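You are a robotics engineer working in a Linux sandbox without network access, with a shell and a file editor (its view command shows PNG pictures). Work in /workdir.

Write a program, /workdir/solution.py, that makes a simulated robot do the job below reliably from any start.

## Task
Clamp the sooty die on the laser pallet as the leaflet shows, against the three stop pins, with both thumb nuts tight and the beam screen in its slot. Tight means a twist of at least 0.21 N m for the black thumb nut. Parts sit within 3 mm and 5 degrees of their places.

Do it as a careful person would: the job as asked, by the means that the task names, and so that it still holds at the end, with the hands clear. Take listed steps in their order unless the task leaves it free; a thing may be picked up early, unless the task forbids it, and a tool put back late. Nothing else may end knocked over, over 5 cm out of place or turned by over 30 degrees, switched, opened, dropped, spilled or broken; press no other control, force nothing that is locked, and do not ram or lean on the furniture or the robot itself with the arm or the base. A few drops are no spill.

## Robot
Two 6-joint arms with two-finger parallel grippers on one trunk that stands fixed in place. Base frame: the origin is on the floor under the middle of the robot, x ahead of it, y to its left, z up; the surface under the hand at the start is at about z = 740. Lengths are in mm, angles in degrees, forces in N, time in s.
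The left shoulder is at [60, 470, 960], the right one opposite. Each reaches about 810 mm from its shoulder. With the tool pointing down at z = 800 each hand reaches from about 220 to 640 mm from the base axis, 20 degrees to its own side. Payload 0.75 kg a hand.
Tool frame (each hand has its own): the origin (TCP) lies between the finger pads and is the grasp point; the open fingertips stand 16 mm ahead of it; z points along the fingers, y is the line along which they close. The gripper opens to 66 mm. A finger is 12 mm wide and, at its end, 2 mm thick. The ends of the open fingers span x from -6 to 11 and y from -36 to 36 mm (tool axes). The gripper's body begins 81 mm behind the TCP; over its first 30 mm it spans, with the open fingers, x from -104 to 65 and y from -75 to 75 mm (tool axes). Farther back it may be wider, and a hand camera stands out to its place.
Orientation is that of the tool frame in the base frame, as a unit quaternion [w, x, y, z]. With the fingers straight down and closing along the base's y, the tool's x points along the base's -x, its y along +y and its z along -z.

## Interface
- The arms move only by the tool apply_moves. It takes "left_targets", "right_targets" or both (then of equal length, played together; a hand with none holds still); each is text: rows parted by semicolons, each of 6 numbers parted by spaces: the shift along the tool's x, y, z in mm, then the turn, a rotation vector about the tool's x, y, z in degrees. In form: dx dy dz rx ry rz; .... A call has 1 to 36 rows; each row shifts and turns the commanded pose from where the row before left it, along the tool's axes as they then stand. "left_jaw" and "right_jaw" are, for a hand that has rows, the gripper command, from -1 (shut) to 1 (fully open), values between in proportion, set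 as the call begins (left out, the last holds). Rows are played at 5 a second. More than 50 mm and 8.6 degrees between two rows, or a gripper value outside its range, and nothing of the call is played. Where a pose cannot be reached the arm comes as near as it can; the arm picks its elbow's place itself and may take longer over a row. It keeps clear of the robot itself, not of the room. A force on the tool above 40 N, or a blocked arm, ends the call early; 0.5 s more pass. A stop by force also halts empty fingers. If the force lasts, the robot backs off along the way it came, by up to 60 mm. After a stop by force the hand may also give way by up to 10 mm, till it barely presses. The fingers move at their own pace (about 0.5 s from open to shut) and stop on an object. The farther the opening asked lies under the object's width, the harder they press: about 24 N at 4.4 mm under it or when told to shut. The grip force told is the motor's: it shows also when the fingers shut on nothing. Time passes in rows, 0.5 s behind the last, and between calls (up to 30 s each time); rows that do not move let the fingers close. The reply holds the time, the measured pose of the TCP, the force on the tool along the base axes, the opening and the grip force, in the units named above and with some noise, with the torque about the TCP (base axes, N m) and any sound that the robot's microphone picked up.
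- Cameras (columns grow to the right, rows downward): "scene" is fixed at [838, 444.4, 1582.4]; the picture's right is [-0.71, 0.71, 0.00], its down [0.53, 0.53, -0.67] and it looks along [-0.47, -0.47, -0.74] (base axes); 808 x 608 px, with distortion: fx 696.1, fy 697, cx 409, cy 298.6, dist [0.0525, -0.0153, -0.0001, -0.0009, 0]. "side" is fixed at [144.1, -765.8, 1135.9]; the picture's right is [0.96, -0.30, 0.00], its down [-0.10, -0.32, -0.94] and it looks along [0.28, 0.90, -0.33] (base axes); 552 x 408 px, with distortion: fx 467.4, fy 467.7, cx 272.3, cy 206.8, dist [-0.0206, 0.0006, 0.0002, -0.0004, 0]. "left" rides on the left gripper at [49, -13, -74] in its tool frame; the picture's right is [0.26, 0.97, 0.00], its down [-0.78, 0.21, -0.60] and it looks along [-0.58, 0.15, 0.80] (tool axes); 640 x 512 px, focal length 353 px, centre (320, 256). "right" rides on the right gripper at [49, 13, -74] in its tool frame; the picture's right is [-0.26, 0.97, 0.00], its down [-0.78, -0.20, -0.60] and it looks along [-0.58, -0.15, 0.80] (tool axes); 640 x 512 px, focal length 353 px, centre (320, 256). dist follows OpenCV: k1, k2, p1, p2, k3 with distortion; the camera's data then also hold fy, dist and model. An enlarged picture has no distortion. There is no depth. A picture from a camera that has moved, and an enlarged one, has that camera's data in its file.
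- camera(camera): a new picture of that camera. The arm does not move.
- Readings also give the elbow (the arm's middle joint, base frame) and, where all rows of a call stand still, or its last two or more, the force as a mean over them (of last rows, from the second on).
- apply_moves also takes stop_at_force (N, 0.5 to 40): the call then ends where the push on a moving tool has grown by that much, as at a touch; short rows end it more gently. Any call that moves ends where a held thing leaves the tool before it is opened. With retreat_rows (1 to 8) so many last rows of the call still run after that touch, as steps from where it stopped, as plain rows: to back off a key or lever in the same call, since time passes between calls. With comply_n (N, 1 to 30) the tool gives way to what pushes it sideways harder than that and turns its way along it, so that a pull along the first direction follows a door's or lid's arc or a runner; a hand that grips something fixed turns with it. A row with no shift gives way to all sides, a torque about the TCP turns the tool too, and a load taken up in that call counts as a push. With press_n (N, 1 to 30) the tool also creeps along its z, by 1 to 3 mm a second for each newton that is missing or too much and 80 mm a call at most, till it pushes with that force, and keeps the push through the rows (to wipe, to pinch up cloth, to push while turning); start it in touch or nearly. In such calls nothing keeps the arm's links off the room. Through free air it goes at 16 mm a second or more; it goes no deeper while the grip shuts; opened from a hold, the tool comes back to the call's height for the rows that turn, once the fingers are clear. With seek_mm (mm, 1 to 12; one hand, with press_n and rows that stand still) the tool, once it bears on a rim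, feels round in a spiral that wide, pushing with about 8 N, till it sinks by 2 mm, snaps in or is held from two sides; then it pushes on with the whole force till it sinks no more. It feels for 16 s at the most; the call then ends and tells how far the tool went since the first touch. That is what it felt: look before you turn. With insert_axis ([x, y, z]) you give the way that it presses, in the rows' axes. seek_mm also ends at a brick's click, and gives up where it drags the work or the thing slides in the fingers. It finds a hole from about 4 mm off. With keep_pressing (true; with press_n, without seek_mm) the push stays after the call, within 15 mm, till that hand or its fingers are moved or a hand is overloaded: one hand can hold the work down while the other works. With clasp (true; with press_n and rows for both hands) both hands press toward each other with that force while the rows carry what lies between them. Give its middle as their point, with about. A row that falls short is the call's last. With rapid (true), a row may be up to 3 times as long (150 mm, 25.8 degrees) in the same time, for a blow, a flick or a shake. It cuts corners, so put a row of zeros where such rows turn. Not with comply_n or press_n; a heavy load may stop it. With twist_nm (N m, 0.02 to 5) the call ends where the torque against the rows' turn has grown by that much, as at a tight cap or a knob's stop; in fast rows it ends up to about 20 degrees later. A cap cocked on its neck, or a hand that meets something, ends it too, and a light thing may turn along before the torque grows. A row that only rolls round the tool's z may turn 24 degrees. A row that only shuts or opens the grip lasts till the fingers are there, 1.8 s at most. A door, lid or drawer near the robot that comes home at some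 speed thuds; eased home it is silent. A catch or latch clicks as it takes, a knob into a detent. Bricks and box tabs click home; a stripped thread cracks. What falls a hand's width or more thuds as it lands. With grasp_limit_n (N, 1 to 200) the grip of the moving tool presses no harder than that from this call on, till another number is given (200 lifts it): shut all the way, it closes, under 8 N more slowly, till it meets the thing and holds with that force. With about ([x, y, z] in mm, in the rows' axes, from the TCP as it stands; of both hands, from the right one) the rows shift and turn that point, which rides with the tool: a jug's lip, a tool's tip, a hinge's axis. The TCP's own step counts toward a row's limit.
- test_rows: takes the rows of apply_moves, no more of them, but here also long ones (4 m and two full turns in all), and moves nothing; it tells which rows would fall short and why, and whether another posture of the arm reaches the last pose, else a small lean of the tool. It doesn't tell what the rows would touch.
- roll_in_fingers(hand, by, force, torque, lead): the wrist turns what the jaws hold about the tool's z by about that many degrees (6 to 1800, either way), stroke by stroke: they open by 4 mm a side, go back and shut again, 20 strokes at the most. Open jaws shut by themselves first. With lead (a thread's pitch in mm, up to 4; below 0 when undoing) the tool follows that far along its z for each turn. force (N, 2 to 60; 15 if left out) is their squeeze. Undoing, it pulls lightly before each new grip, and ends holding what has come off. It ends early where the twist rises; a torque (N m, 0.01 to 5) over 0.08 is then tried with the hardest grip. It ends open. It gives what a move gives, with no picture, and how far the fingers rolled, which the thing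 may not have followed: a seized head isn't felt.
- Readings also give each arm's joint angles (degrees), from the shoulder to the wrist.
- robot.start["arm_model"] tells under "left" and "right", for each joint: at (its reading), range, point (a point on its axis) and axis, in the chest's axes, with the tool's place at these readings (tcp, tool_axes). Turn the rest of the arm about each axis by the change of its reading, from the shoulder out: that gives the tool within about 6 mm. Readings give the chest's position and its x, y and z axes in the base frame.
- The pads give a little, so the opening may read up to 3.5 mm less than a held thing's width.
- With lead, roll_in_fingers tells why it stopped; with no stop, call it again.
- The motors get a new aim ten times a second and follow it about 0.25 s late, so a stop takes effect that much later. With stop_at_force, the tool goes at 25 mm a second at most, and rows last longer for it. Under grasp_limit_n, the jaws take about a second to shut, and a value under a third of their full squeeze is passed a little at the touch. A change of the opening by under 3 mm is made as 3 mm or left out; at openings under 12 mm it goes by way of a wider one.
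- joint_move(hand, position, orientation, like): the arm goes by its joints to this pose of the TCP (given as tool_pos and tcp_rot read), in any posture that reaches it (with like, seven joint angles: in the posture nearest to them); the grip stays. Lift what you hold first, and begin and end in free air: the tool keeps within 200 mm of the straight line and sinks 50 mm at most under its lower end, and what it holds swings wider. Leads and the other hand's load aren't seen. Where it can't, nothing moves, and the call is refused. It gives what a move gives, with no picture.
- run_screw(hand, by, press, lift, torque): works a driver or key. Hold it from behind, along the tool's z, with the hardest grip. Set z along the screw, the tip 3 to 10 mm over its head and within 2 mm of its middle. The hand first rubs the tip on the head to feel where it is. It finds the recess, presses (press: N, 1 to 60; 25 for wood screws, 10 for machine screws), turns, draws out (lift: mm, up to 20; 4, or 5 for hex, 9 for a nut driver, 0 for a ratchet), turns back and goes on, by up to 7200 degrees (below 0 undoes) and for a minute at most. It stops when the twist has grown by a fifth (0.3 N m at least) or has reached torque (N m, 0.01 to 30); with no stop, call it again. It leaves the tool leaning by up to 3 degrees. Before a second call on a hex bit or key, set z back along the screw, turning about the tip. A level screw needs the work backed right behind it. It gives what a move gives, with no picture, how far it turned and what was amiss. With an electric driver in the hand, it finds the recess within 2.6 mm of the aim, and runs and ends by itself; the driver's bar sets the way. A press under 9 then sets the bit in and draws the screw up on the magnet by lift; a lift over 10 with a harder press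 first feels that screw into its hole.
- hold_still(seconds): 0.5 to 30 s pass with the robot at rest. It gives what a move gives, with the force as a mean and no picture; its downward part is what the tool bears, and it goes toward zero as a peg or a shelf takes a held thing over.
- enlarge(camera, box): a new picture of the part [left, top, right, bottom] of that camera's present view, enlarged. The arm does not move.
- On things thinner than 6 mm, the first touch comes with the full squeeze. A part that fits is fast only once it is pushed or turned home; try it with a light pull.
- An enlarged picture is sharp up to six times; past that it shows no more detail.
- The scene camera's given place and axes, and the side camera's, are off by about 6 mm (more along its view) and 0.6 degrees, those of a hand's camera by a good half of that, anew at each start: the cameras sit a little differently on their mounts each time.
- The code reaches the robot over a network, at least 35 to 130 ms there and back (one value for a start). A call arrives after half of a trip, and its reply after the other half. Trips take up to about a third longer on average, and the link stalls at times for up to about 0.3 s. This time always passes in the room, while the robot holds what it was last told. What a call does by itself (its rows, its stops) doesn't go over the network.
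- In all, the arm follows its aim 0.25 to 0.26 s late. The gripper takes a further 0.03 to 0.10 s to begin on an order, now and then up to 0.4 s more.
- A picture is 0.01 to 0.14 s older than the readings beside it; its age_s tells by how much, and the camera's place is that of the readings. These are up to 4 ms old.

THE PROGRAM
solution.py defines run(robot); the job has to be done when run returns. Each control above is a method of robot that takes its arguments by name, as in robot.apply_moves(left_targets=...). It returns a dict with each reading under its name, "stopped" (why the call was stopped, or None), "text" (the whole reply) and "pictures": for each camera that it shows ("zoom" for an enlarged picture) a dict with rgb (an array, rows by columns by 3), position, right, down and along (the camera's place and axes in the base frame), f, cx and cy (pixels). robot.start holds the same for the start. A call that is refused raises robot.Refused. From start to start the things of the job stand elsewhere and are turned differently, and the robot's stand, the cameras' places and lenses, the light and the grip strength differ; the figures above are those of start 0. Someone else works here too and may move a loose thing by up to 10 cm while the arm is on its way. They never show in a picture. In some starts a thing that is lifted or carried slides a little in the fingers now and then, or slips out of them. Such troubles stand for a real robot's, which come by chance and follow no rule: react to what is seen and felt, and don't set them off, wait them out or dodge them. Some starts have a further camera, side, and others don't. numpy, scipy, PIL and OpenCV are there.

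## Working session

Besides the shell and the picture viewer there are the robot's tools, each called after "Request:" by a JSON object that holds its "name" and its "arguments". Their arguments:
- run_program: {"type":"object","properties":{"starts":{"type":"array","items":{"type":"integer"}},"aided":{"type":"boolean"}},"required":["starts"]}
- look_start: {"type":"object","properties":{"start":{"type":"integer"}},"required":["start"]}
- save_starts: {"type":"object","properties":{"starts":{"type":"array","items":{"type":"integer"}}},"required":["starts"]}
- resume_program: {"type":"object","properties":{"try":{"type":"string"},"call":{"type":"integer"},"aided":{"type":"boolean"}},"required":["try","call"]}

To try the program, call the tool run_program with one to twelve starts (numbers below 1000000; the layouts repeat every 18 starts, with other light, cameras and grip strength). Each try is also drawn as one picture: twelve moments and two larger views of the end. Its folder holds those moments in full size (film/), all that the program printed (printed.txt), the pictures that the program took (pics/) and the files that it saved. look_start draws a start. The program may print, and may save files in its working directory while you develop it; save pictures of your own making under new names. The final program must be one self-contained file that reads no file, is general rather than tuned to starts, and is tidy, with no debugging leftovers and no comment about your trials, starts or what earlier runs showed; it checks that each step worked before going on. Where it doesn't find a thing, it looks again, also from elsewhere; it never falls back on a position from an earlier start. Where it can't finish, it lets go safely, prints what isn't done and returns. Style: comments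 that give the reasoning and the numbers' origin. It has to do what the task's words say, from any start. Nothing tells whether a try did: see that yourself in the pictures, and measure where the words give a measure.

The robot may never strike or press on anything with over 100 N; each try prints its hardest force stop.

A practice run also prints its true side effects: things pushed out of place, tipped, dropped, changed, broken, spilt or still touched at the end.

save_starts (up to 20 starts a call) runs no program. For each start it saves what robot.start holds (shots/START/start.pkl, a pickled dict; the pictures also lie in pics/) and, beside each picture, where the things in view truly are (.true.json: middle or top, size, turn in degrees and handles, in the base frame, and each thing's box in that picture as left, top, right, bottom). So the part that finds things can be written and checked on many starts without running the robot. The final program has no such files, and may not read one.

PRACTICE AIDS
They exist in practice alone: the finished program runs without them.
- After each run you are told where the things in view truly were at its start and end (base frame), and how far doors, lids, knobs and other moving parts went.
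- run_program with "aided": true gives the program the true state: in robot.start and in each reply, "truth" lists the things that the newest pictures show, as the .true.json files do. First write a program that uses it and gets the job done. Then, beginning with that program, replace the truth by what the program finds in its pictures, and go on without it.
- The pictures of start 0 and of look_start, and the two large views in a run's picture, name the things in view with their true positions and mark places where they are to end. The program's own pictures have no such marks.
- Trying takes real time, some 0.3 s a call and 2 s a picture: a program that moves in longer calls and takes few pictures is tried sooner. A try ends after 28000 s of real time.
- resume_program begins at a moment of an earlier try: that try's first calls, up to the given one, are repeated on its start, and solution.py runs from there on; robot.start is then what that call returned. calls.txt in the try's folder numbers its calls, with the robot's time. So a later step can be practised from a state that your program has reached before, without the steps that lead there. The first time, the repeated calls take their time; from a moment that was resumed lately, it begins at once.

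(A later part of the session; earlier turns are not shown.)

```bash
cd /workdir; cat src/35_site* src/40_arm*
```

```text
# ---------------------------------------------------------------------------
# What stands where, and how much room that leaves a hand.
# ---------------------------------------------------------------------------

def leaflet_shape():
    """The leaflet on its easel: 420 wide, leaning back by 30 degrees. Origin: amid its lower edge."""
    shape, front = Shape(3.0), unit((-0.87, 0, 0.5))
    sheet = [(1, -210, 2), (1, 210, 2), (152, 210, 264), (152, -210, 264)]
    for k in range(4):
        shape.line(sheet[k - 1], sheet[k], front, front)
    shape.solids.append(Solid([(x, y, z) for x, z in ((0, 0), (153, 265), (195, 0)) for y in (-210, 210)]))
    return shape


LEAFLET = leaflet_shape()
# Till the leaflet is found, it is taken to stand anywhere from 25 mm behind the board on.
UNSEEN_LEAFLET = [(LEAFLET, shift(100, y, TABLE_TOP)) for y in (-200, 200)]
# A heap of clothes, some 85 mm high, lies on the table past the board's right end.
CLUTTER = Shape()
CLUTTER.solids.append(Solid([(x, y, z) for x in (30, 450) for y, z in (
    (-395, TABLE_TOP), (-395, 10), (-460, 80), (-650, 80), (-650, TABLE_TOP))]))
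# The robot's own platform, in its base frame.
PLATFORM = Shape().block((-200, -640, 700), (190, 640, 835))
# The gripper behind the fingers, in the tool's frame: rail, body and wrist, and the two cameras.
GRIPPER = (Shape().block((-15, -76, -98), (28, 76, -72)).block((-35, -40, -240), (30, 40, -72))
           .block((25, -35, -125), (65, 35, -72)).block((-112, -27, -138), (-35, 27, -98)))
GRIPPER_SKIN = np.vstack([solid.skin(18) for solid in GRIPPER.solids])
FINGER_SKIN = np.vstack([solid.skin(spacing) for solid, spacing in zip(FINGERS[1].solids, (5, 8, 10))])
FINGER_SKIN[FINGER_SKIN[:, 2] > 15.9, 2] = 17.5     # the tips touch 1.5 mm sooner than they show
FINGER_TIPS = np.tile(FINGER_SKIN[:, 2] > -15, 2)


def finger_points(opening):
    return np.vstack([(FINGER_SKIN + (0, opening / 2, 0)) * (1, side, 1) for side in (1, -1)])


class Heights:
    """The height of the highest thing over each square millimetre, also widened by each of MARGINS.

    A hand that is over this map is free of everything, and so is its way straight up.
    """

    MARGINS = (1, 3, 5, 9, 20)
    CORNER, CELLS = np.array([-450, -650]), np.array([900, 1350])

    def __init__(self, things):
        z = np.full(self.CELLS, TABLE_TOP, np.float32)
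        for shape, T in things:
            for solid in shape.solids:
                self._add(z, solid, T)
        self.maps = {0: z}
        for last, margin in zip((0,) + self.MARGINS, self.MARGINS):
            kind = cv2.MORPH_ELLIPSE if margin < 10 else cv2.MORPH_RECT
            self.maps[margin] = cv2.dilate(self.maps[last], cv2.getStructuringElement(kind, (2 * (margin - last) + 1,) * 2))

    def _cells(self, points):
        return np.clip(np.rint(points[..., :2] - self.CORNER).astype(int), 0, self.CELLS - 1)

    def _add(self, z, solid, T):
        cells = self._cells(apply(T, solid.corners))
        (i0, j0), (i1, j1) = cells.min(0), cells.max(0) + 1
        x, y = np.ogrid[i0:i1, j0:j1]
        top, bottom = np.inf, -np.inf
        for n, d in zip(solid.n @ T[:3, :3].T, solid.d):
            room = d + n @ T[:3, 3] + 0.5 * norm(n[:2]) - n[0] * (x + self.CORNER[0]) - n[1] * (y + self.CORNER[1])
            if n[2] > -1e-6:
                top = np.minimum(top, room / max(n[2], 1e-6))
            else:
                bottom = np.maximum(bottom, room / n[2])
        z[i0:i1, j0:j1] = np.maximum(z[i0:i1, j0:j1], np.where(top >= bottom, top, TABLE_TOP))

    def level(self, points, margin=0):
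        cells = self._cells(np.asarray(points, float))
        return self.maps[margin][cells[..., 0], cells[..., 1]]

    def gaps(self, points, margins):
        """For each margin, how high the lowest of each set of points is over all that lies that near it."""
        cells = self._cells(points)
        index = cells[..., 0] * self.CELLS[1] + cells[..., 1]
        return np.array([(points[..., 2] - self.maps[margin].take(index)).min(-1) for margin in margins])

    def gap(self, points, margin):
        return self.gaps(points, [margin])[0]


def ground(points):
    """The level of pallet, ribs, board or table under each point."""
    x, y = points[..., 0], points[..., 1]
    on_pallet = (np.abs(x) < 62.5) & (np.abs(y) < 120)
    on_ribs = (np.abs(x - RIBS[0, 0]) < 11) & (np.abs(y[..., None] - RIBS[:, 1]).min(-1) < 20)
    on_board = (-159 < x) & (x < 74.5) & (np.abs(y) < 319.5)
    return np.select([on_pallet, on_ribs, on_board], [0, RIBS[0, 2], BOARD_TOP], TABLE_TOP)


class Part:
    def __init__(self, kind):
        self.kind, self.pose = kind, None
        self.holder = None      # the hand that has it
        self.seat = None        # the seat that it was seen in

    @property
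    def place(self):
        """Its pose now, in a hand or not."""
        return self.holder.tool @ self.holder.hold if self.holder else self.pose

    def seen_at(self, T):
        """Take in a measured pose. What is within a fit's error of resting level does rest level."""
        self.pose = self.kind.levelled(T)
        over = self.pose[2, 3] - self.kind.foot(self.pose[:3, :3]) - ground(self.pose[:3, 3])
        self.pose = shift(z=-over * (abs(over) < 2.5)) @ self.pose


class Site:
    def __init__(self):
        self.parts, self.hands = [], []
        self.clues = []         # where parts were last, that have gone missing
        self.leaflet = UNSEEN_LEAFLET
        self.chance = np.random.default_rng(0)

    def lacks(self, kind):
        return sum(seat.kind is kind for seat in SEATS) > sum(part.kind is kind for part in self.parts)

    def empty_seats(self):
        return [seat for seat in SEATS if not any(part.seat is seat for part in self.parts)]

    def record(self, part, T):
        """Note where a part was seen, and whether that is in a seat."""
        part.seen_at(T)
        part.seat = None
        part.seat = next((seat for seat in self.empty_seats() if seat.kind is part.kind and seat.holds(T)), None)
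        if part not in self.parts:
            self.parts.append(part)

    def lose(self, part):
        self.clues.append(part.place[:3, 3] * (1, 1, 0))
        self.parts.remove(part)

    def base(self):
        """The robot's base frame in the world."""
        left, right = (apply(hand.stand(), hand.shoulder) for hand in self.hands)
        return pose(rot_z(heading(left - right) - 90), (left + right) / 2) @ shift(-60, 0, -960)

    def other(self, hand):
        return self.hands[hand is self.hands[0]]

    def loose(self, without=None):
        """The parts as (shape, pose)."""
        return [(part.kind.shape, part.place) for part in self.parts if part is not without]

    def covers(self, hand, without=None):
        """What may hide something from this hand's camera, apart from pallet and board."""
        return self.loose(without) + self.other(hand).body()

    def heights(self, hand, without=None, alone=False):
        """All that this hand can run into; alone, once the other hand is out of the way."""
        return Heights((self.loose(without) if alone else self.covers(hand, without)) + self.leaflet
                       + [(FIXTURE, np.eye(4)), (CLUTTER, np.eye(4)), (PLATFORM, self.base())])
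# ---------------------------------------------------------------------------
# Moving an arm whose joints are soft and stick, and looking with its camera.
# ---------------------------------------------------------------------------

PICTURE = np.array([640, 512])
FULL_OPENING = 66.0


class Trouble(Exception):
    """A step went wrong in a way that a fresh look and another try may mend."""


class Hopeless(Exception):
    """The job cannot go on."""


class Arm(Chain):
    # A joint slides once its aim leads it by this much (degrees), and gravity pulls the
    # shoulder and the elbow down by SAG for each forearm's length of lever. Both are
    # first guesses from free moves; the leads are learnt anew as the arm works.
    FRICTION = np.array([0.12, 1.12, 0.37, 0.1, 0.15, 0.13])
    SAG = np.array([0, 0.9, 0.36, 0, 0, 0])
    STIFFNESS = np.array([4500.0, 3000.0])      # N mm a degree, of shoulder and elbow
    LIFTS = 11.9        # N m that the shoulder is sure to raise; it holds and lowers far more

    def __init__(self, robot, side):
        super().__init__(1 if side == "right" else -1)
        self.robot, self.side = robot, side
        self.band, self.bias = self.FRICTION.copy(), np.zeros(6)
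        self.load = 0.0                 # N that the hand carries
        self.aim_known = False
        self._read(robot.start)
        self.aim = self.q.copy()        # the joints of the commanded pose
        self.goal = self.q.copy()       # the joints at which the arm was last meant to be
        first = View(robot.start["pictures"][side])
        self.focal = first.f
        self.mount = self.stated_mount = inv(self.forward(self.q)) @ first.stated

    def _read(self, reply):
        self.reply = reply
        w, x, y, z = reply[self.side + "_tcp_rot"]
        self.q = self.inverse(pose(Rotation.from_quat((x, y, z, w)).as_matrix(), reply[self.side + "_tool_pos"]))
        self.opening = reply[self.side + "_gripper_width"]
        self.force = np.array(reply.get(self.side + "_mean force", reply[self.side + "_wrist_force"]))

    @property
    def tool(self):
        return self.true_pose(self.q)

    def aim_for(self, q, way):
        """The aim that takes the joints to q when they move the given ways (-1 to 1; 0 holds them)."""
        aim = q + self.bias + way * self.band - self.SAG * self.bending(q)
        elbow, _, T = self.links(q)
        aim[1:3] -= self.load * norm(T[:2, 3] - np.array([self.shoulder, elbow])[:, :2]) / self.STIFFNESS
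        aim[2] = max(aim[2], CRANK + 6)
        return aim

    def play(self, aims, opening=None, **options):
        """Command these joint aims, a row each (more where a row would be too long)."""
        rows = []
        for aim in aims:
            step = step_between(self.forward(self.aim), self.forward(aim))
            count = int(max(norm(step[:3]) / 44, norm(step[3:]) / 8, np.abs(aim - self.aim).max() / 12)) + 1
            poses = [self.forward(q) for q in np.linspace(self.aim, aim, count + 1)]
            rows += [step_between(a, b) for a, b in zip(poses, poses[1:])]
            self.aim = aim
        if opening is not None:
            options[self.side + "_jaw"] = float(np.clip(2 * opening / FULL_OPENING - 1, -1, 1))
        for first in range(0, len(rows), 36):
            text = ";".join(" ".join(f"{v:.4f}" for v in row) for row in rows[first:first + 36])
            self._read(self.robot.apply_moves(**{self.side + "_targets": text}, **options))
            if self.reply["stopped"]:
                # After a stop the robot commands the pose that it measures.
                self.aim, self.goal, self.aim_known = self.q.copy(), self.q.copy(), False
                raise Trouble(f"the {self.side} arm was stopped: {self.reply['stopped']}")

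    def reset_aim(self):
        """Rows only add to the commanded pose; a joint move, in free air, sets it outright."""
        T = self.forward(self.aim)
        x, y, z, w = Rotation.from_matrix(T[:3, :3]).as_quat().tolist()
        try:
            self._read(self.robot.joint_move(hand=self.side, position=T[:3, 3].tolist(), orientation=[w, x, y, z],
                                             like=list(self.reply[self.side + "_joint angles"])))
            self.aim_known = True
        except self.robot.Refused:
            pass

    def moment(self, q, load):
        """What the weight of the arm's three links and of a load puts on the shoulder, in N m."""
        upper, fore = (q[..., 1] + CRANK) * DEG, (q[..., 1] + q[..., 2]) * DEG
        roll, pitch = q[..., 3] * DEG, q[..., 4] * DEG
        hand = np.sin(fore) * np.cos(pitch) + np.cos(fore) * np.sin(pitch) * np.cos(roll)
        return (6.6 + 0.3 * load) * np.sin(upper) + (3.9 + 0.3 * load) * np.sin(fore) + (0.7 + 0.2 * load) * hand

    def bearable(self, q, before):
        """q; but a shoulder that is too laden to rise stays, and the tool leans in to reach the same point."""
        if q[1] >= before[1] or self.moment(before, self.load) < self.LIFTS:
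            return q
        T, axis = self.forward(q), rot_z(self.sign * q[0])[:, 1]
        leaning = self.inverse(np.array([turned_about(rot_vec(a * axis), T[:3, 3]) @ T for a in np.arange(0, 50, 0.1)]))
        q = leaning[np.abs(leaning[:, 1] - before[1]).argmin()]
        return np.r_[q[0], before[1], q[2:]]

    def follow(self, path, rest=True, learn=True, **options):
        """Take the joints along path, a row for each point, each joint led the way it has to go."""
        aims, before, way = [], self.q, np.zeros(6)
        for q in path:
            q = self.bearable(q, before)
            # A change under 0.04 degrees is lost in the readings' rounding.
            way = np.clip((q - before) / 0.12, -1, 1) * (np.abs(q - before) > 0.04)
            aims.append(self.aim_for(q, way))
            before = q
        self.goal = before
        if rest:
            # Left leading, shoulder and elbow would creep on by up to 0.4 mm a second.
            aims += [aims[-1]] * 2 + [self.aim_for(self.goal, way * (1, 0, 0, 1, 1, 1))]
        self.play(aims, **options)
        if learn:
            # With the wrist nearly straight, its two rolls can't be told apart.
            telling = (np.abs(way) > 0.7) & ((abs(self.q[4]) > 20) | (np.arange(6) < 3))
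            miss = np.clip(self.goal - self.q, -0.6, 0.6) * telling
            self.bias = np.clip(self.bias + 0.2 * miss, -2 * self.FRICTION, 2 * self.FRICTION)
            self.band = np.clip(self.band + 0.1 * miss * way, 0.6 * self.FRICTION, 1.4 * self.FRICTION)

    def line(self, here, there, pace):
        """The joints along a straight line between two world poses, pace mm apart at most."""
        step, path = step_between(here, there), []
        for share in np.linspace(0, 1, int(max(norm(step[:3]) / pace, norm(step[3:]) / 7)) + 2)[1:]:
            T = stepped(here, step * share)
            path.append(self.joints_for(T))
        return path

    def glide(self, T, pace=30.0, **options):
        self.follow(self.line(self.true_pose(self.goal), T, pace), **options)

    def settle(self, T, point, across, height=1.5, turn=0.8, tries=8):
        """Bring the tool to T, till that point of its frame is within so many mm of its place."""
        for _ in range(tries):
            miss = apply(self.tool, point) - apply(T, point)
            angle = norm(step_between(T, self.tool)[3:])
            note("settle", self.side, miss, angle, self.joints_for(T) - self.q)
            if norm(miss[:2]) < across and abs(miss[2]) < height and angle < turn:
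                return True
            self.follow([self.joints_for(T)])
        return False

    def grip(self, opening):
        self.play([self.aim] * 2, opening)

    def look(self, at=None, size=None):
        """A picture from the hand's camera; enlarged on a ball of that size round a world point."""
        if at is None:
            picture = self.robot.camera(camera=self.side)["pictures"][self.side]
        else:
            p = apply(inv(self.tool @ self.mount), at)
            span = np.clip(self.focal * size / p[2], PICTURE[1] / 6, PICTURE[1]) * PICTURE / PICTURE[1]
            corner = np.clip(self.focal * p[:2] / p[2] + PICTURE / 2 - span / 2, 0, PICTURE - span)
            box = [int(v) for v in (*corner, *(corner + span))]
            picture = self.robot.enlarge(camera=self.side, box=box)["pictures"]["zoom"]
        view = View(picture)
        # The picture's own pose is given more finely than the tool's reading, and is newer.
        view.q = self.q = self.inverse(view.stated @ inv(self.stated_mount))
        view.camera = self.tool @ self.mount
        view.fingers = [(shape, inv(self.mount) @ shift(y=side * self.opening / 2)) for side, shape in FINGERS.items()]
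        return view

    def calibrate(self, view, target, others):
        """Correct the arm's model by where the picture shows the target. Tells if it could."""
        doubt = self.move_on(view.q)
        T = self.true_pose(view.q)
        view.camera = T @ self.mount
        fit = fit_edges([view], target, np.eye(4), (3, 3, 3, 1, 1, 1), others, T, (6, 3, 2))
        if doubt.max() > 2 or fit.share < 0.6:
            fit = locate([view], target, np.eye(4), np.clip(doubt, [2] * 3 + [0.5] * 3, [12] * 3 + [3] * 3), others, T)
        # Close over a stud little else of the pallet shows, and that little has to fit well.
        good = fit.share > 0.55 and fit.count > 60 or fit.share > 0.8 and fit.count > 15
        note("calibrate", self.side, fit.share, fit.count, step_between(T, inv(fit.pose) @ T), doubt)
        if good:
            self.learn(inv(fit.pose) @ T, fit.spread)
            view.camera = self.true_pose(view.q) @ self.mount
        return good

    def find_fingers(self):
        """The camera sits up to 10 mm off its stated place; the fingertips in its picture show where."""
        self.grip(36)
        view = self.look(apply(self.tool, (0, 0, 8)), 70)
        view.camera, view.fingers = self.stated_mount, []
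        fit = locate([view], fingertip_outline(self.opening), np.eye(4), (4, 4, 5, 0.3, 0.3, 0.3), pivot=view.camera)
        note("fingers", self.side, fit.share, fit.count, fit.pose[:3, 3])
        if fit.share > 0.8:
            self.mount = inv(fit.pose) @ view.camera
        return fit.share > 0.8
```

```bash
cd /workdir; cat src/45_hand* src/50_find* src/60_plan*
```

```text
# ---------------------------------------------------------------------------
# Getting about: what a pose costs an arm, ways over things, places to look from.
# ---------------------------------------------------------------------------

# Readings within which poses are planned: the joints' ranges less what the aims lead by. The
# elbow stays well bent and the wrist off straight, where small moves take large joint travel.
LOWEST = np.array([-100, -60, 34, -110, 12, -168])
HIGHEST = np.array([170, 67, 150, 110, 120, 168])
# Where the hand's camera sees a thing best: amid the half of its picture that the fingers leave free.
SIGHT = unit((0, -0.38, 1))
OVER_LOOSE_PARTS = 60       # the screen in its rails reaches up to 50, a standing post to 33


def strain(q):
    """0 well inside the joints' ranges, up to 3 for each joint near an end, infinite outside."""
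    spare = np.minimum(q - LOWEST, HIGHEST - q) / (10, 6, 14, 15, 12, 15)
    return np.where(spare < 0, np.inf, 3 * np.clip(1 - spare, 0, 1) ** 2).sum(-1)


class Hand(Arm):
    def __init__(self, robot, side, site):
        super().__init__(robot, side)
        self.site = site
        self.part, self.hold = None, None       # what it holds, and that part's pose in the tool's frame
        self.width = 0.0                        # of that part, between the pads
        self.parked, self.watching = False, None
        self.parking = self.inverse(pose(pointing_down(0), (290, -430 * self.sign, 1010)))

    def body(self):
        """Fingers, gripper and forearm as (shape, world pose)."""
        elbow, wrist, _ = self.links(self.q + self._offsets(self.q, self.state))
        forearm = Shape().block((-45, -45, 0), (45, 45, FOREARM))
        return ([(shape, self.tool @ shift(y=side * self.opening / 2)) for side, shape in FINGERS.items()]
                + [(GRIPPER, self.tool), (forearm, self.stand() @ pose(shortest_turn(UP, wrist - elbow), elbow))])

    def outward(self, point):
        return heading(point - apply(self.stand(), self.shoulder))

    def cloud(self, laden=True):
        """Points all over the hand and what it holds, in the tool's frame."""
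        held = [apply(self.hold, self.part.kind.skin)] if self.part and laden else []
        return np.vstack([GRIPPER_SKIN, finger_points(self.opening)[::3], finger_points(FULL_OPENING)[::3], *held])

    def travel(self, T, opening=None):
        """Straight up, across by the joints 20 mm clear of everything, and straight down to T."""
        heights, cloud, start = self.site.heights(self, self.part), self.cloud(), self.true_pose(self.goal)
        for level in range(OVER_LOOSE_PARTS, 330, 25):
            ends = [shift(z=max(level - apply(E, cloud)[:, 2].min(), 0)) @ E for E in (start, T)]
            first, last = (self.joints_for(E) for E in ends)
            count = int(max(np.abs(last - first).max() / 6, norm(step_between(*ends)[:3]) / 40)) + 1
            # Short first and last steps keep the arm, which trails its aim, from cutting the corners.
            swing = [first + (last - first) * k / count for k in (0, 0.3, *range(1, count), count - 0.3, count)]
            if heights.gap(apply(np.array([self.true_pose(q) for q in swing]), cloud), 20).min() > 20:
                break
        else:
            raise Trouble(f"the {self.side} hand finds no free way")
        self.parked, self.watching = False, None
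        self.follow(self.line(start, ends[0], 25)[:-1] + swing + self.line(ends[1], T, 20), opening=opening)

    def park(self):
        """Wait high up on its own side, out of the other hand's way."""
        if not self.parked:
            self.travel(self.true_pose(self.parking))
            if not self.aim_known:
                self.reset_aim()
            self.parked = True

    def look_from(self, point, distance=250, tilt=15, roll=0, facing=None):
        """Go where the camera sees the point, as near to the wished distance and angles as there is room.

        facing is the heading in which to look; left out, it is outward from the shoulder.
        """
        facing = self.outward(point) if facing is None else facing
        poses, costs = [], []
        for farther, lean, turn, swing in itertools.product(
                (0, 40, 80, 130), (-15, 0, 15, 30, 45), (-60, -30, 0, 30, 60), (-60, -30, 0, 30, 60)):
            R = pointing_down(facing + swing, lean, roll + turn)
            poses.append(pose(R, point - R @ apply(self.mount, SIGHT * (distance + farther))))
            costs.append(farther / 30 + abs(lean - tilt) / 12 + abs(turn) / 25 + abs(swing) / 20)
        poses = np.array(poses)
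        costs = costs + strain(self.joints_for(poses))
        points = apply(poses, self.cloud())
        too_low = points[..., 2].min(1) < OVER_LOOSE_PARTS + 20
        heights = self.site.heights(self, self.part)
        # Never over the other hand, which has to be free to rise.
        costs[too_low | (heights.level(points, 20).max(1) > 150) | (heights.gap(points, 20) < 30)] = np.inf
        if np.isinf(costs.min()):
            raise Trouble(f"the {self.side} hand finds no place to look from")
        self.travel(poses[costs.argmin()])

    def take_view(self, target=FIXTURE):
        """A picture, and by it a new correction of the arm's model."""
        view = self.look()
        view.calibrated = self.calibrate(view, target, self.site.covers(self))
        return view

    def find_pallet(self):
        """Search a picture for the pallet, wherever it may be, and tie the arm's model to it."""
        view = self.look()
        turns = [rot_z(a) for a in range(-20, 21, 4)]
        places = grid(np.arange(-150, 151, 6), np.arange(-210, 211, 6), (-20, 0, 20))
        found = best_poses(scan(view, PALLET, turns, places, 3, 120), turns, places, 15, 5)
        fit = max((locate([view], FIXTURE, T, (8, 8, 14, 3, 3, 3), tries=2) for _, T in found),
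                  key=lambda fit: fit.merit)
        note("pallet", self.side, fit.share, fit.count, step_between(np.eye(4), fit.pose))
        # The true pose has over 0.8 of its edge points on edges, false ones 0.6 at most.
        if fit.share < 0.7 or fit.count < 150:
            return False
        self.move_on(view.q)
        self.learn(inv(fit.pose) @ self.tool, np.diag([2.0] * 3 + [0.5] * 3) ** 2)
        return True

    def get_ready(self):
        """Learn where the camera, the pallet and the joints truly are. Gives the pictures taken."""
        fingers_seen = False
        for y, roll in ((0, 0), (100, 30), (-100, -30), (0, 60), (0, -60)):
            self.look_from(np.array([0.0, y, 0.0]), 330, 5, roll)
            fingers_seen = fingers_seen or self.find_fingers()
            self.grip(FULL_OPENING)
            if fingers_seen and self.find_pallet():
                break
        else:
            raise Hopeless(f"the {self.side} hand's camera does not find the pallet")
        # Rolls and leans that differ widely tell the joints' offsets apart.
        views = []
        for distance, tilt, roll in ((280, 10, 0), (240, 20, -70), (240, 5, 70), (230, 35, 0)):
            self.look_from(np.zeros(3), distance, tilt, roll)
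            views.append(self.take_view())
        return views
# ---------------------------------------------------------------------------
# Finding things: colours and edges in a wide picture suggest where a part may
# be, and an enlarged picture of that place decides.
# ---------------------------------------------------------------------------

def find_leaflet(views):
    """The leaflet's pose, from its outline in all these pictures, or None."""
    turns = [rot_z(a) for a in range(-24, 25, 3)]
    places = grid(np.arange(85, 230, 5), np.arange(-240, 241, 6), [TABLE_TOP])
    scores = sum(scan(view, LEAFLET, turns, places, 3, 50) for view in views)
    fit = max((fit_edges(views, LEAFLET, T, (6, 6, 1, 0.3, 1, 3), [(FIXTURE, np.eye(4))], reaches=(10, 6, 3, 2))
               for _, T in best_poses(scores, turns, places, 12, 5)), key=lambda fit: fit.count)
    return fit.pose if fit.share > 0.7 and fit.count > 250 else None


def coloured(view, kind):
    """The pixels that have this kind's colour."""
    values = wrap(view.hsv[..., 0]), view.hsv[..., 1], view.hsv[..., 2]
    return np.all([(low <= v) & (v <= high) for v, (low, high) in zip(values, kind.colour)], 0)


def suggest(view, kind, around, radius):
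    """The likeliest places of such a part within radius of a point: (score, poses), the best first."""
    mask = coloured(view, kind) & view.clear
    step, blur = (3, 2) if kind.half.max() < 30 else (4, 3)
    pixels = grid(np.arange(0, view.size[0], step), np.arange(0, view.size[1], step))[:, :2].astype(int)
    # A part's middle lies well inside its colour, and there are edges round about.
    inside = cv2.blur(mask.astype(np.float32), (9, 9)) > 0.6
    edged = cv2.blur(view.edges(blur).max(0), (int(3.5 * kind.half.max()),) * 2) > 30
    pixels = pixels[(inside & edged)[pixels[:, 1], pixels[:, 0]]]
    pixels = pixels[norm((view.on_level(pixels, 0) - around)[:, :2]) < radius]
    rated = []
    for rest in kind.rests if len(pixels) else ():
        height = kind.foot(rest)
        places = view.on_level(pixels, BOARD_TOP + height)
        places = view.on_level(pixels, (TABLE_TOP if rest is LEANING else ground(places)[:, None]) + height)
        turns = kind.headings(rest, step / kind.half.max() / DEG)
        for score, T in best_poses(scan(view, kind.shape, turns, places, blur), turns, places, 8, 6):
            body = view.cover([(kind.shape, T)]) & view.clear
            rated.append((score * min(1.3 * mask[body].sum() / max(body.sum(), 1), 1), T))
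    groups = []
    for score, T in sorted(rated, key=lambda item: -item[0]):
        group = next((g for g in groups if norm(g[1][0][:3, 3] - T[:3, 3]) < kind.half.max()), None)
        if group is None:
            groups.append((score, [T]))
        elif score > 0.65 * group[0]:
            group[1].append(T)
    return groups


def variants(view, kind, T):
    """Poses that a wide picture can't tell from T: turned over, or on the next level along the sight."""
    eye, found = view.camera[:3, 3], []
    for turn in (AS_FITTED, rot_z(180), rot_x(180), rot_y(180)):
        R = T[:3, :3] @ turn
        for level in (0, RIBS[0, 2], BOARD_TOP, TABLE_TOP):
            p = eye + (T[:3, 3] - eye) * (level + kind.foot(R) - eye[2]) / (T[2, 3] - eye[2])
            feet = apply(pose(R, p), kind.corners)
            new = all(max(kind.difference(pose(R, p), other)) > 1 for other in found)
            if new and level in ground(np.vstack([p, feet[feet[:, 2] < level + 3]])):
                found.append(pose(R, p))
    return found


def in_full_view(view, kind, T):
    """Whether next to none of the part is cut off by the picture's border or the fingers."""
    return view.sees(apply(T, kind.skin)).mean() > 0.9


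def confirm(view, zoom, kind, poses, others):
    """The pose, of these and their variants, that fits the enlarged picture best."""
    fits = []
    for T in (variant for T in poses[:4] for variant in variants(view, kind, T)):
        doubt, upright = ((4, 4, 0.6, 1, 1, 8) if is_level(T[:3, :3]) else (4, 4, 4, 6, 6, 8)), pose(None, T[:3, 3])
        near = fit_edges([view], kind.shape, T, doubt, others, upright, (4, 2)).pose
        fits.append(fit_edges([zoom], kind.shape, near, doubt, others, upright, (10, 5, 2), T))
    best = max(fits, key=lambda fit: fit.merit, default=Fit(poses[0]))
    if 0.25 < best.share < 0.7:
        # Half a match: the part may lean on something, or be turned otherwise than it seemed.
        starts = [fit.pose for fit in sorted(fits, key=lambda fit: -fit.share)[:2]] + poses[:3]
        freer = max((locate([zoom], kind.shape, T, (3, 3, 4, 10, 10, 10), others, pose(None, T[:3, 3]), 2)
                     for T in starts), key=lambda fit: fit.merit)
        if freer.share > best.share + 0.2:
            return freer
    return best
# ---------------------------------------------------------------------------
# Planning: which hand takes which part how, and whether it has to be set down
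# on the way, to be turned over or to reach the other hand.
# ---------------------------------------------------------------------------

PAD = 4.0           # the pads' middle, along the tool's x
PLAY = 8.0          # the least that the fingers open beyond a part's width
STEEPEST = 62       # degrees of lean; beyond that the gripper's body is lower than its fingertips
DETOUR = 5.0        # the cost of setting a part down and taking it again


class Grasp:
    """The tool's pose in a part's frame, the width between the pads, and what speaks against it."""

    def __init__(self, tool, width, cost=0.0):
        self.tool, self.width, self.cost = tool, width, cost


def grasps(kind, width, places, depths, tilts, across=AS_FITTED, cost=0.0, pad=PAD):
    """Grasps that close along the y of across, with each place so deep along the tool's z."""
    found = []
    for place, depth, tilt in itertools.product(places, depths, tilts):
        tool = pose(across @ pointing_down(0, tilt), place) @ shift(-pad, 0, -depth)
        if GRIPPER.distance(apply(inv(tool), kind.skin)).min() > 8:
            # A deep hold near the part's middle is the surest.
            found.append(Grasp(tool, width, cost + (depth - depths[0]) / 6 + abs(place[0]) / kind.half[0]))
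    return found


SLIGHT, ALL_ROUND = (-10, 0, 10, 20, 30, 40), range(-140, 141, 10)
OVER_THE_EDGE = (-130, -90, -50, -45, -40, 40, 45, 50, 90, 130)
GRASPS = {
    PIN: grasps(PIN, 16, [(0, 0, 8)], (10, 15), ALL_ROUND),
    POST: grasps(POST, 18, [(0, 0, 6)], (10, 14), ALL_ROUND),
    # A nut on its head has its rim at the ground: only the pads' lowest corners get at that.
    NUT: (grasps(NUT, 29.5, [(0, 0, 2)], (12, 15), ALL_ROUND)
          + grasps(NUT, 29.5, [(0, 0, 1)], [15], (-140, -135, -130), cost=1, pad=6.5)),
    BAR: (grasps(BAR, 12, grid((-16, -8, 0, 8, 16), [0], [5]), (11, 14), SLIGHT)
          + grasps(BAR, 12, [(0, 0, 0)], [14], OVER_THE_EDGE, cost=1)
          + grasps(BAR, 44, [(0, 0, 0)], [18], OVER_THE_EDGE + (0,), rot_z(90), 1)
          + grasps(BAR, 21, [(0, 0, 0)], [14], SLIGHT, ON_SIDE, 1)),
    DIE: (grasps(DIE, 48, [(0, 0, 0)], (11, 13), SLIGHT)
          + grasps(DIE, 48, [(0, 0, 0)], [12], OVER_THE_EDGE, cost=2)
          + grasps(DIE, 18, [(0, 0, 0)], [12], OVER_THE_EDGE + (0,), ON_SIDE, 2)),
    STRAP: [grasp for way in (AS_FITTED, rot_z(180)) for grasp in
            grasps(STRAP, 24, grid((-10, 0, 10, 20), [0]), (12, 15), SLIGHT, way)
            + grasps(STRAP, 24, [(0, 0, 0)], [15], OVER_THE_EDGE, way, 2)
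            + grasps(STRAP, 12, [(0, 0, 0)], [12], OVER_THE_EDGE + (0,), way @ ON_SIDE, 2)],
    SCREEN: grasps(SCREEN, 6, grid(range(-45, 46, 15), [0], [22]), [8], range(-10, 61, 10)),
}


def room_costs(heights, tools, width):
    """What it costs that fingers and gripper come close to something at each of these tool poses."""
    fingers = np.vstack([finger_points(width + PLAY), finger_points(width)[FINGER_TIPS]])
    gaps = heights.gaps(apply(tools.astype(np.float32), fingers.astype(np.float32)), (0, 1, 3, 5))
    body = heights.gaps(apply(tools.astype(np.float32), GRIPPER_SKIN.astype(np.float32)), (5, 9, 20))
    # A settled tool is within a millimetre or so of its place, a moving one within three.
    costs = np.clip(3 - gaps[0], 0, 3) / 2 + (gaps[1:] < 0.5).T @ (8, 2, 0.5) + (body[1:] < 8).T @ (8, 2)
    return np.where((gaps[0] < 0.5) | (body[0] < 4), np.inf, costs)


def reach_costs(hand, heights, kind, T, choices):
    """For each grasp: its least cost on a part at T, and which of the poses alike to T gives that."""
    alike = T @ kind.turns
    tools = alike[None] @ np.array([grasp.tool for grasp in choices])[:, None]
    lean = np.arccos(np.clip(-tools[..., 2, 2], -1, 1)) / DEG
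    # Fingers that close along a slope would push the part into the ground.
    sloping = np.abs(tools[..., 2, 1]) > np.abs(tools[..., 2, 1]).min(1, keepdims=True) + 0.1
    costs = np.where((lean > STEEPEST) | sloping, np.inf, (lean / 30) ** 2)
    for rise, weight in ((0, 1.0), (60, 0.5)):
        open_ = np.isfinite(costs)
        if open_.any():
            q = hand.joints_for(shift(z=rise) @ tools[open_])
            overload = np.maximum(hand.moment(q, WEIGHTS.get(kind, 0)) - hand.LIFTS + 0.3, 0)
            costs[open_] += weight * (strain(q) + 2 * overload)
    widths = np.array([grasp.width for grasp in choices])[:, None]
    for width in np.unique(widths):
        open_ = np.isfinite(costs) & (widths == width)
        if open_.any():
            costs[open_] += room_costs(heights, tools[open_], width)
    return costs.min(1), alike[costs.argmin(1)]


def blindness(hand, choices):
    """A camera that looks along a part's axis sees neither how it leans nor its foot."""
    eyes = np.array([apply(grasp.tool, hand.mount[:3, 3]) for grasp in choices])
    return 6.0 * (norm(eyes[:, :2]) < np.tan(18 * DEG) * np.abs(eyes[:, 2]))


def resting_places(heights, kind):
    """Ways to set such a part down on free spots of the board, the spots 70 mm apart or more."""
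    places = np.vstack([grid((-100, -112, -124), range(-180, 301, 10)), grid((-40, -15, 10), range(-290, 291, 10))])
    found = []
    for R in (R for rest in kind.rests if rest is not LEANING for R in kind.headings(rest, 30)):
        T = kind.levelled(pose(R, (0, 0, BOARD_TOP + kind.foot(R))))
        skin = apply(T, kind.skin)
        near, wide = (heights.level(places[:, None] + skin, margin).max(1) > BOARD_TOP + 1 for margin in (9, 20))
        overhung = heights.level(places[:, None] + skin * 0.6).min(1) < BOARD_TOP - 1
        spots = []
        # The roomy spots first, and of those the ones that both hands reach.
        for k in np.argsort(500 * wide + norm(places - (-150, 0, 0))):
            if not (near[k] or overhung[k]) and all(norm(places[k] - spot) > 70 for spot in spots):
                spots.append(places[k])
        found += [shift(*spot) @ T for spot in spots]
    return found


def tippiness(kind, T):
    """Its height at T against its least width."""
    return kind.foot(T[:3, :3]) / kind.half[np.abs(T[2, :3]) < 0.5].min()


def meeting_place(site):
    """Where one hand passes the screen to the other: upright between the shoulders, over all else."""
    return site.base() @ pose(rot_z(90), (390, 0, 900))


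class Move:
    """A hand takes a part at start and brings it to end, which is a pose alike to the seat's."""

    def __init__(self, cost, hand, part, grasp, start, end, seat):
        self.cost, self.hand, self.part, self.grasp = cost, hand, part, grasp
        self.start, self.end, self.seat = start, end, seat


def plan(site, part, seat, detours, whim):
    """The first move on the part's cheapest way to the seat, or with no seat to any free spot.

    whim shakes the costs, so that a try that went wrong is not simply repeated.
    """
    kind, holder = part.kind, part.holder
    choices = GRASPS[kind] + ([Grasp(inv(holder.hold), holder.width)] if holder else [])
    own = np.array([grasp.cost for grasp in choices])
    meeting = meeting_place(site)
    offered = holder and kind is SCREEN and norm(part.place[:3, 3] - meeting[:3, 3]) < 30
    maps = [site.heights(hand, part, alone=not offered or hand is holder) for hand in site.hands]
    stops = [seat.pose if seat else part.place]
    if detours and kind is SCREEN:
        # The screen is too thin to stand by itself: it changes hands in the air, or goes back in its rails.
        stops.append(meeting if seat else SCREEN_RAILS)
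    elif detours:
        stops += [T for T in resting_places(maps[0], kind) if seat or norm(T[:3, 3] - stops[0][:3, 3]) > 70]
    takes, leaves = [], []
    for hand, heights in zip(site.hands, maps):
        cost, poses = reach_costs(hand, heights, kind, kind.levelled(part.place), choices)
        if holder:
            cost[:-1] += 0 if offered and hand is not holder else np.inf
            cost[-1] = 0 if hand is holder else np.inf
        takes.append((cost + own + whim * site.chance.random(len(own)), poses))
        leaves.append([reach_costs(hand, heights, kind, T, choices) for T in stops])
        leaves[-1][0][0][:] += blindness(hand, choices) if seat else np.inf
        if stops[-1] is meeting:
            # There each hand keeps to its own side of the screen's middle.
            cost, poses = leaves[-1][-1]
            points = apply(inv(meeting) @ poses @ np.array([grasp.tool for grasp in choices]), hand.cloud(False))
            cost[((hand.sign * points[..., 0]).max(1) > -20) | bool(offered)] = np.inf

    # Indexed by hand, stop and grasp. Each round allows one more stop on the way.
    costs = np.array([[cost for cost, _ in at] for at in leaves])
    tolls = np.array([0] + [DETOUR + (kind is not SCREEN) * tippiness(kind, T) for T in stops[1:]])
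    onward = np.where(tolls > 0, np.inf, 0) if seat else tolls
    for _ in range(3 if seat else 0):
        finish = (costs + onward[:, None]).min(1, keepdims=True)
        onward[1:] = ((costs + own + finish).min((0, 2)) + tolls)[1:]
    total = np.array([cost for cost, _ in takes])[:, None] + costs + onward[:, None]
    h, s, g = np.unravel_index(total.argmin(), total.shape)
    if np.isinf(total[h, s, g]):
        return None
    goal = seat if s == 0 else None if stops[s] is meeting else Seat(kind, stops[s], 16 * (kind is SCREEN))
    return Move(total[h, s, g], site.hands[h], part, choices[g], takes[h][1][g], leaves[h][s][1][g], goal)


def in_the_way(part, seat):
    """Whether a loose part lies in this seat or over it."""
    column = Heights([(seat.kind.shape, seat.pose)])
    return not part.holder and column.level(apply(part.pose, part.kind.skin), 3).max() > TABLE_TOP


def next_move(site, seat, whim):
    """The next move towards filling this seat, with whichever part comes cheapest, or None."""
    loose = [part for part in site.parts if not part.seat]
    first = ([part for part in loose if part.holder]
             or [part for part in loose if norm(part.pose[:2, 3]) < 180 and in_the_way(part, seat)])
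    if first and first[0].kind is not seat.kind:
        return plan(site, first[0], None, True, whim)
    if first and first[0].holder and whim > 1 and seat.kind is not SCREEN:
        # This hold has failed more than once: set the part down and take it anew.
        move = plan(site, first[0], None, True, whim)
        if move:
            return move
    parts = first[:1] or [part for part in loose if part.kind is seat.kind]
    for detours in (False, True):
        moves = [plan(site, part, seat, detours, whim) for part in parts]
        best = min(filter(None, moves), key=lambda move: move.cost, default=None)
        if best and (detours or best.cost < DETOUR + 1.5):
            return best
    # No grasp has room: move the nearest neighbour away.
    spots = np.array([seat.pose[:3, 3]] + [part.place[:3, 3] for part in parts])
    apart = lambda part: norm(spots - part.place[:3, 3]).min()
    near = sorted((part for part in loose if part not in parts and apart(part) < 110), key=apart)
    held = [part for part in parts if part.holder]
    return next(filter(None, (plan(site, part, None, True, whim) for part in held or near)), None)
```

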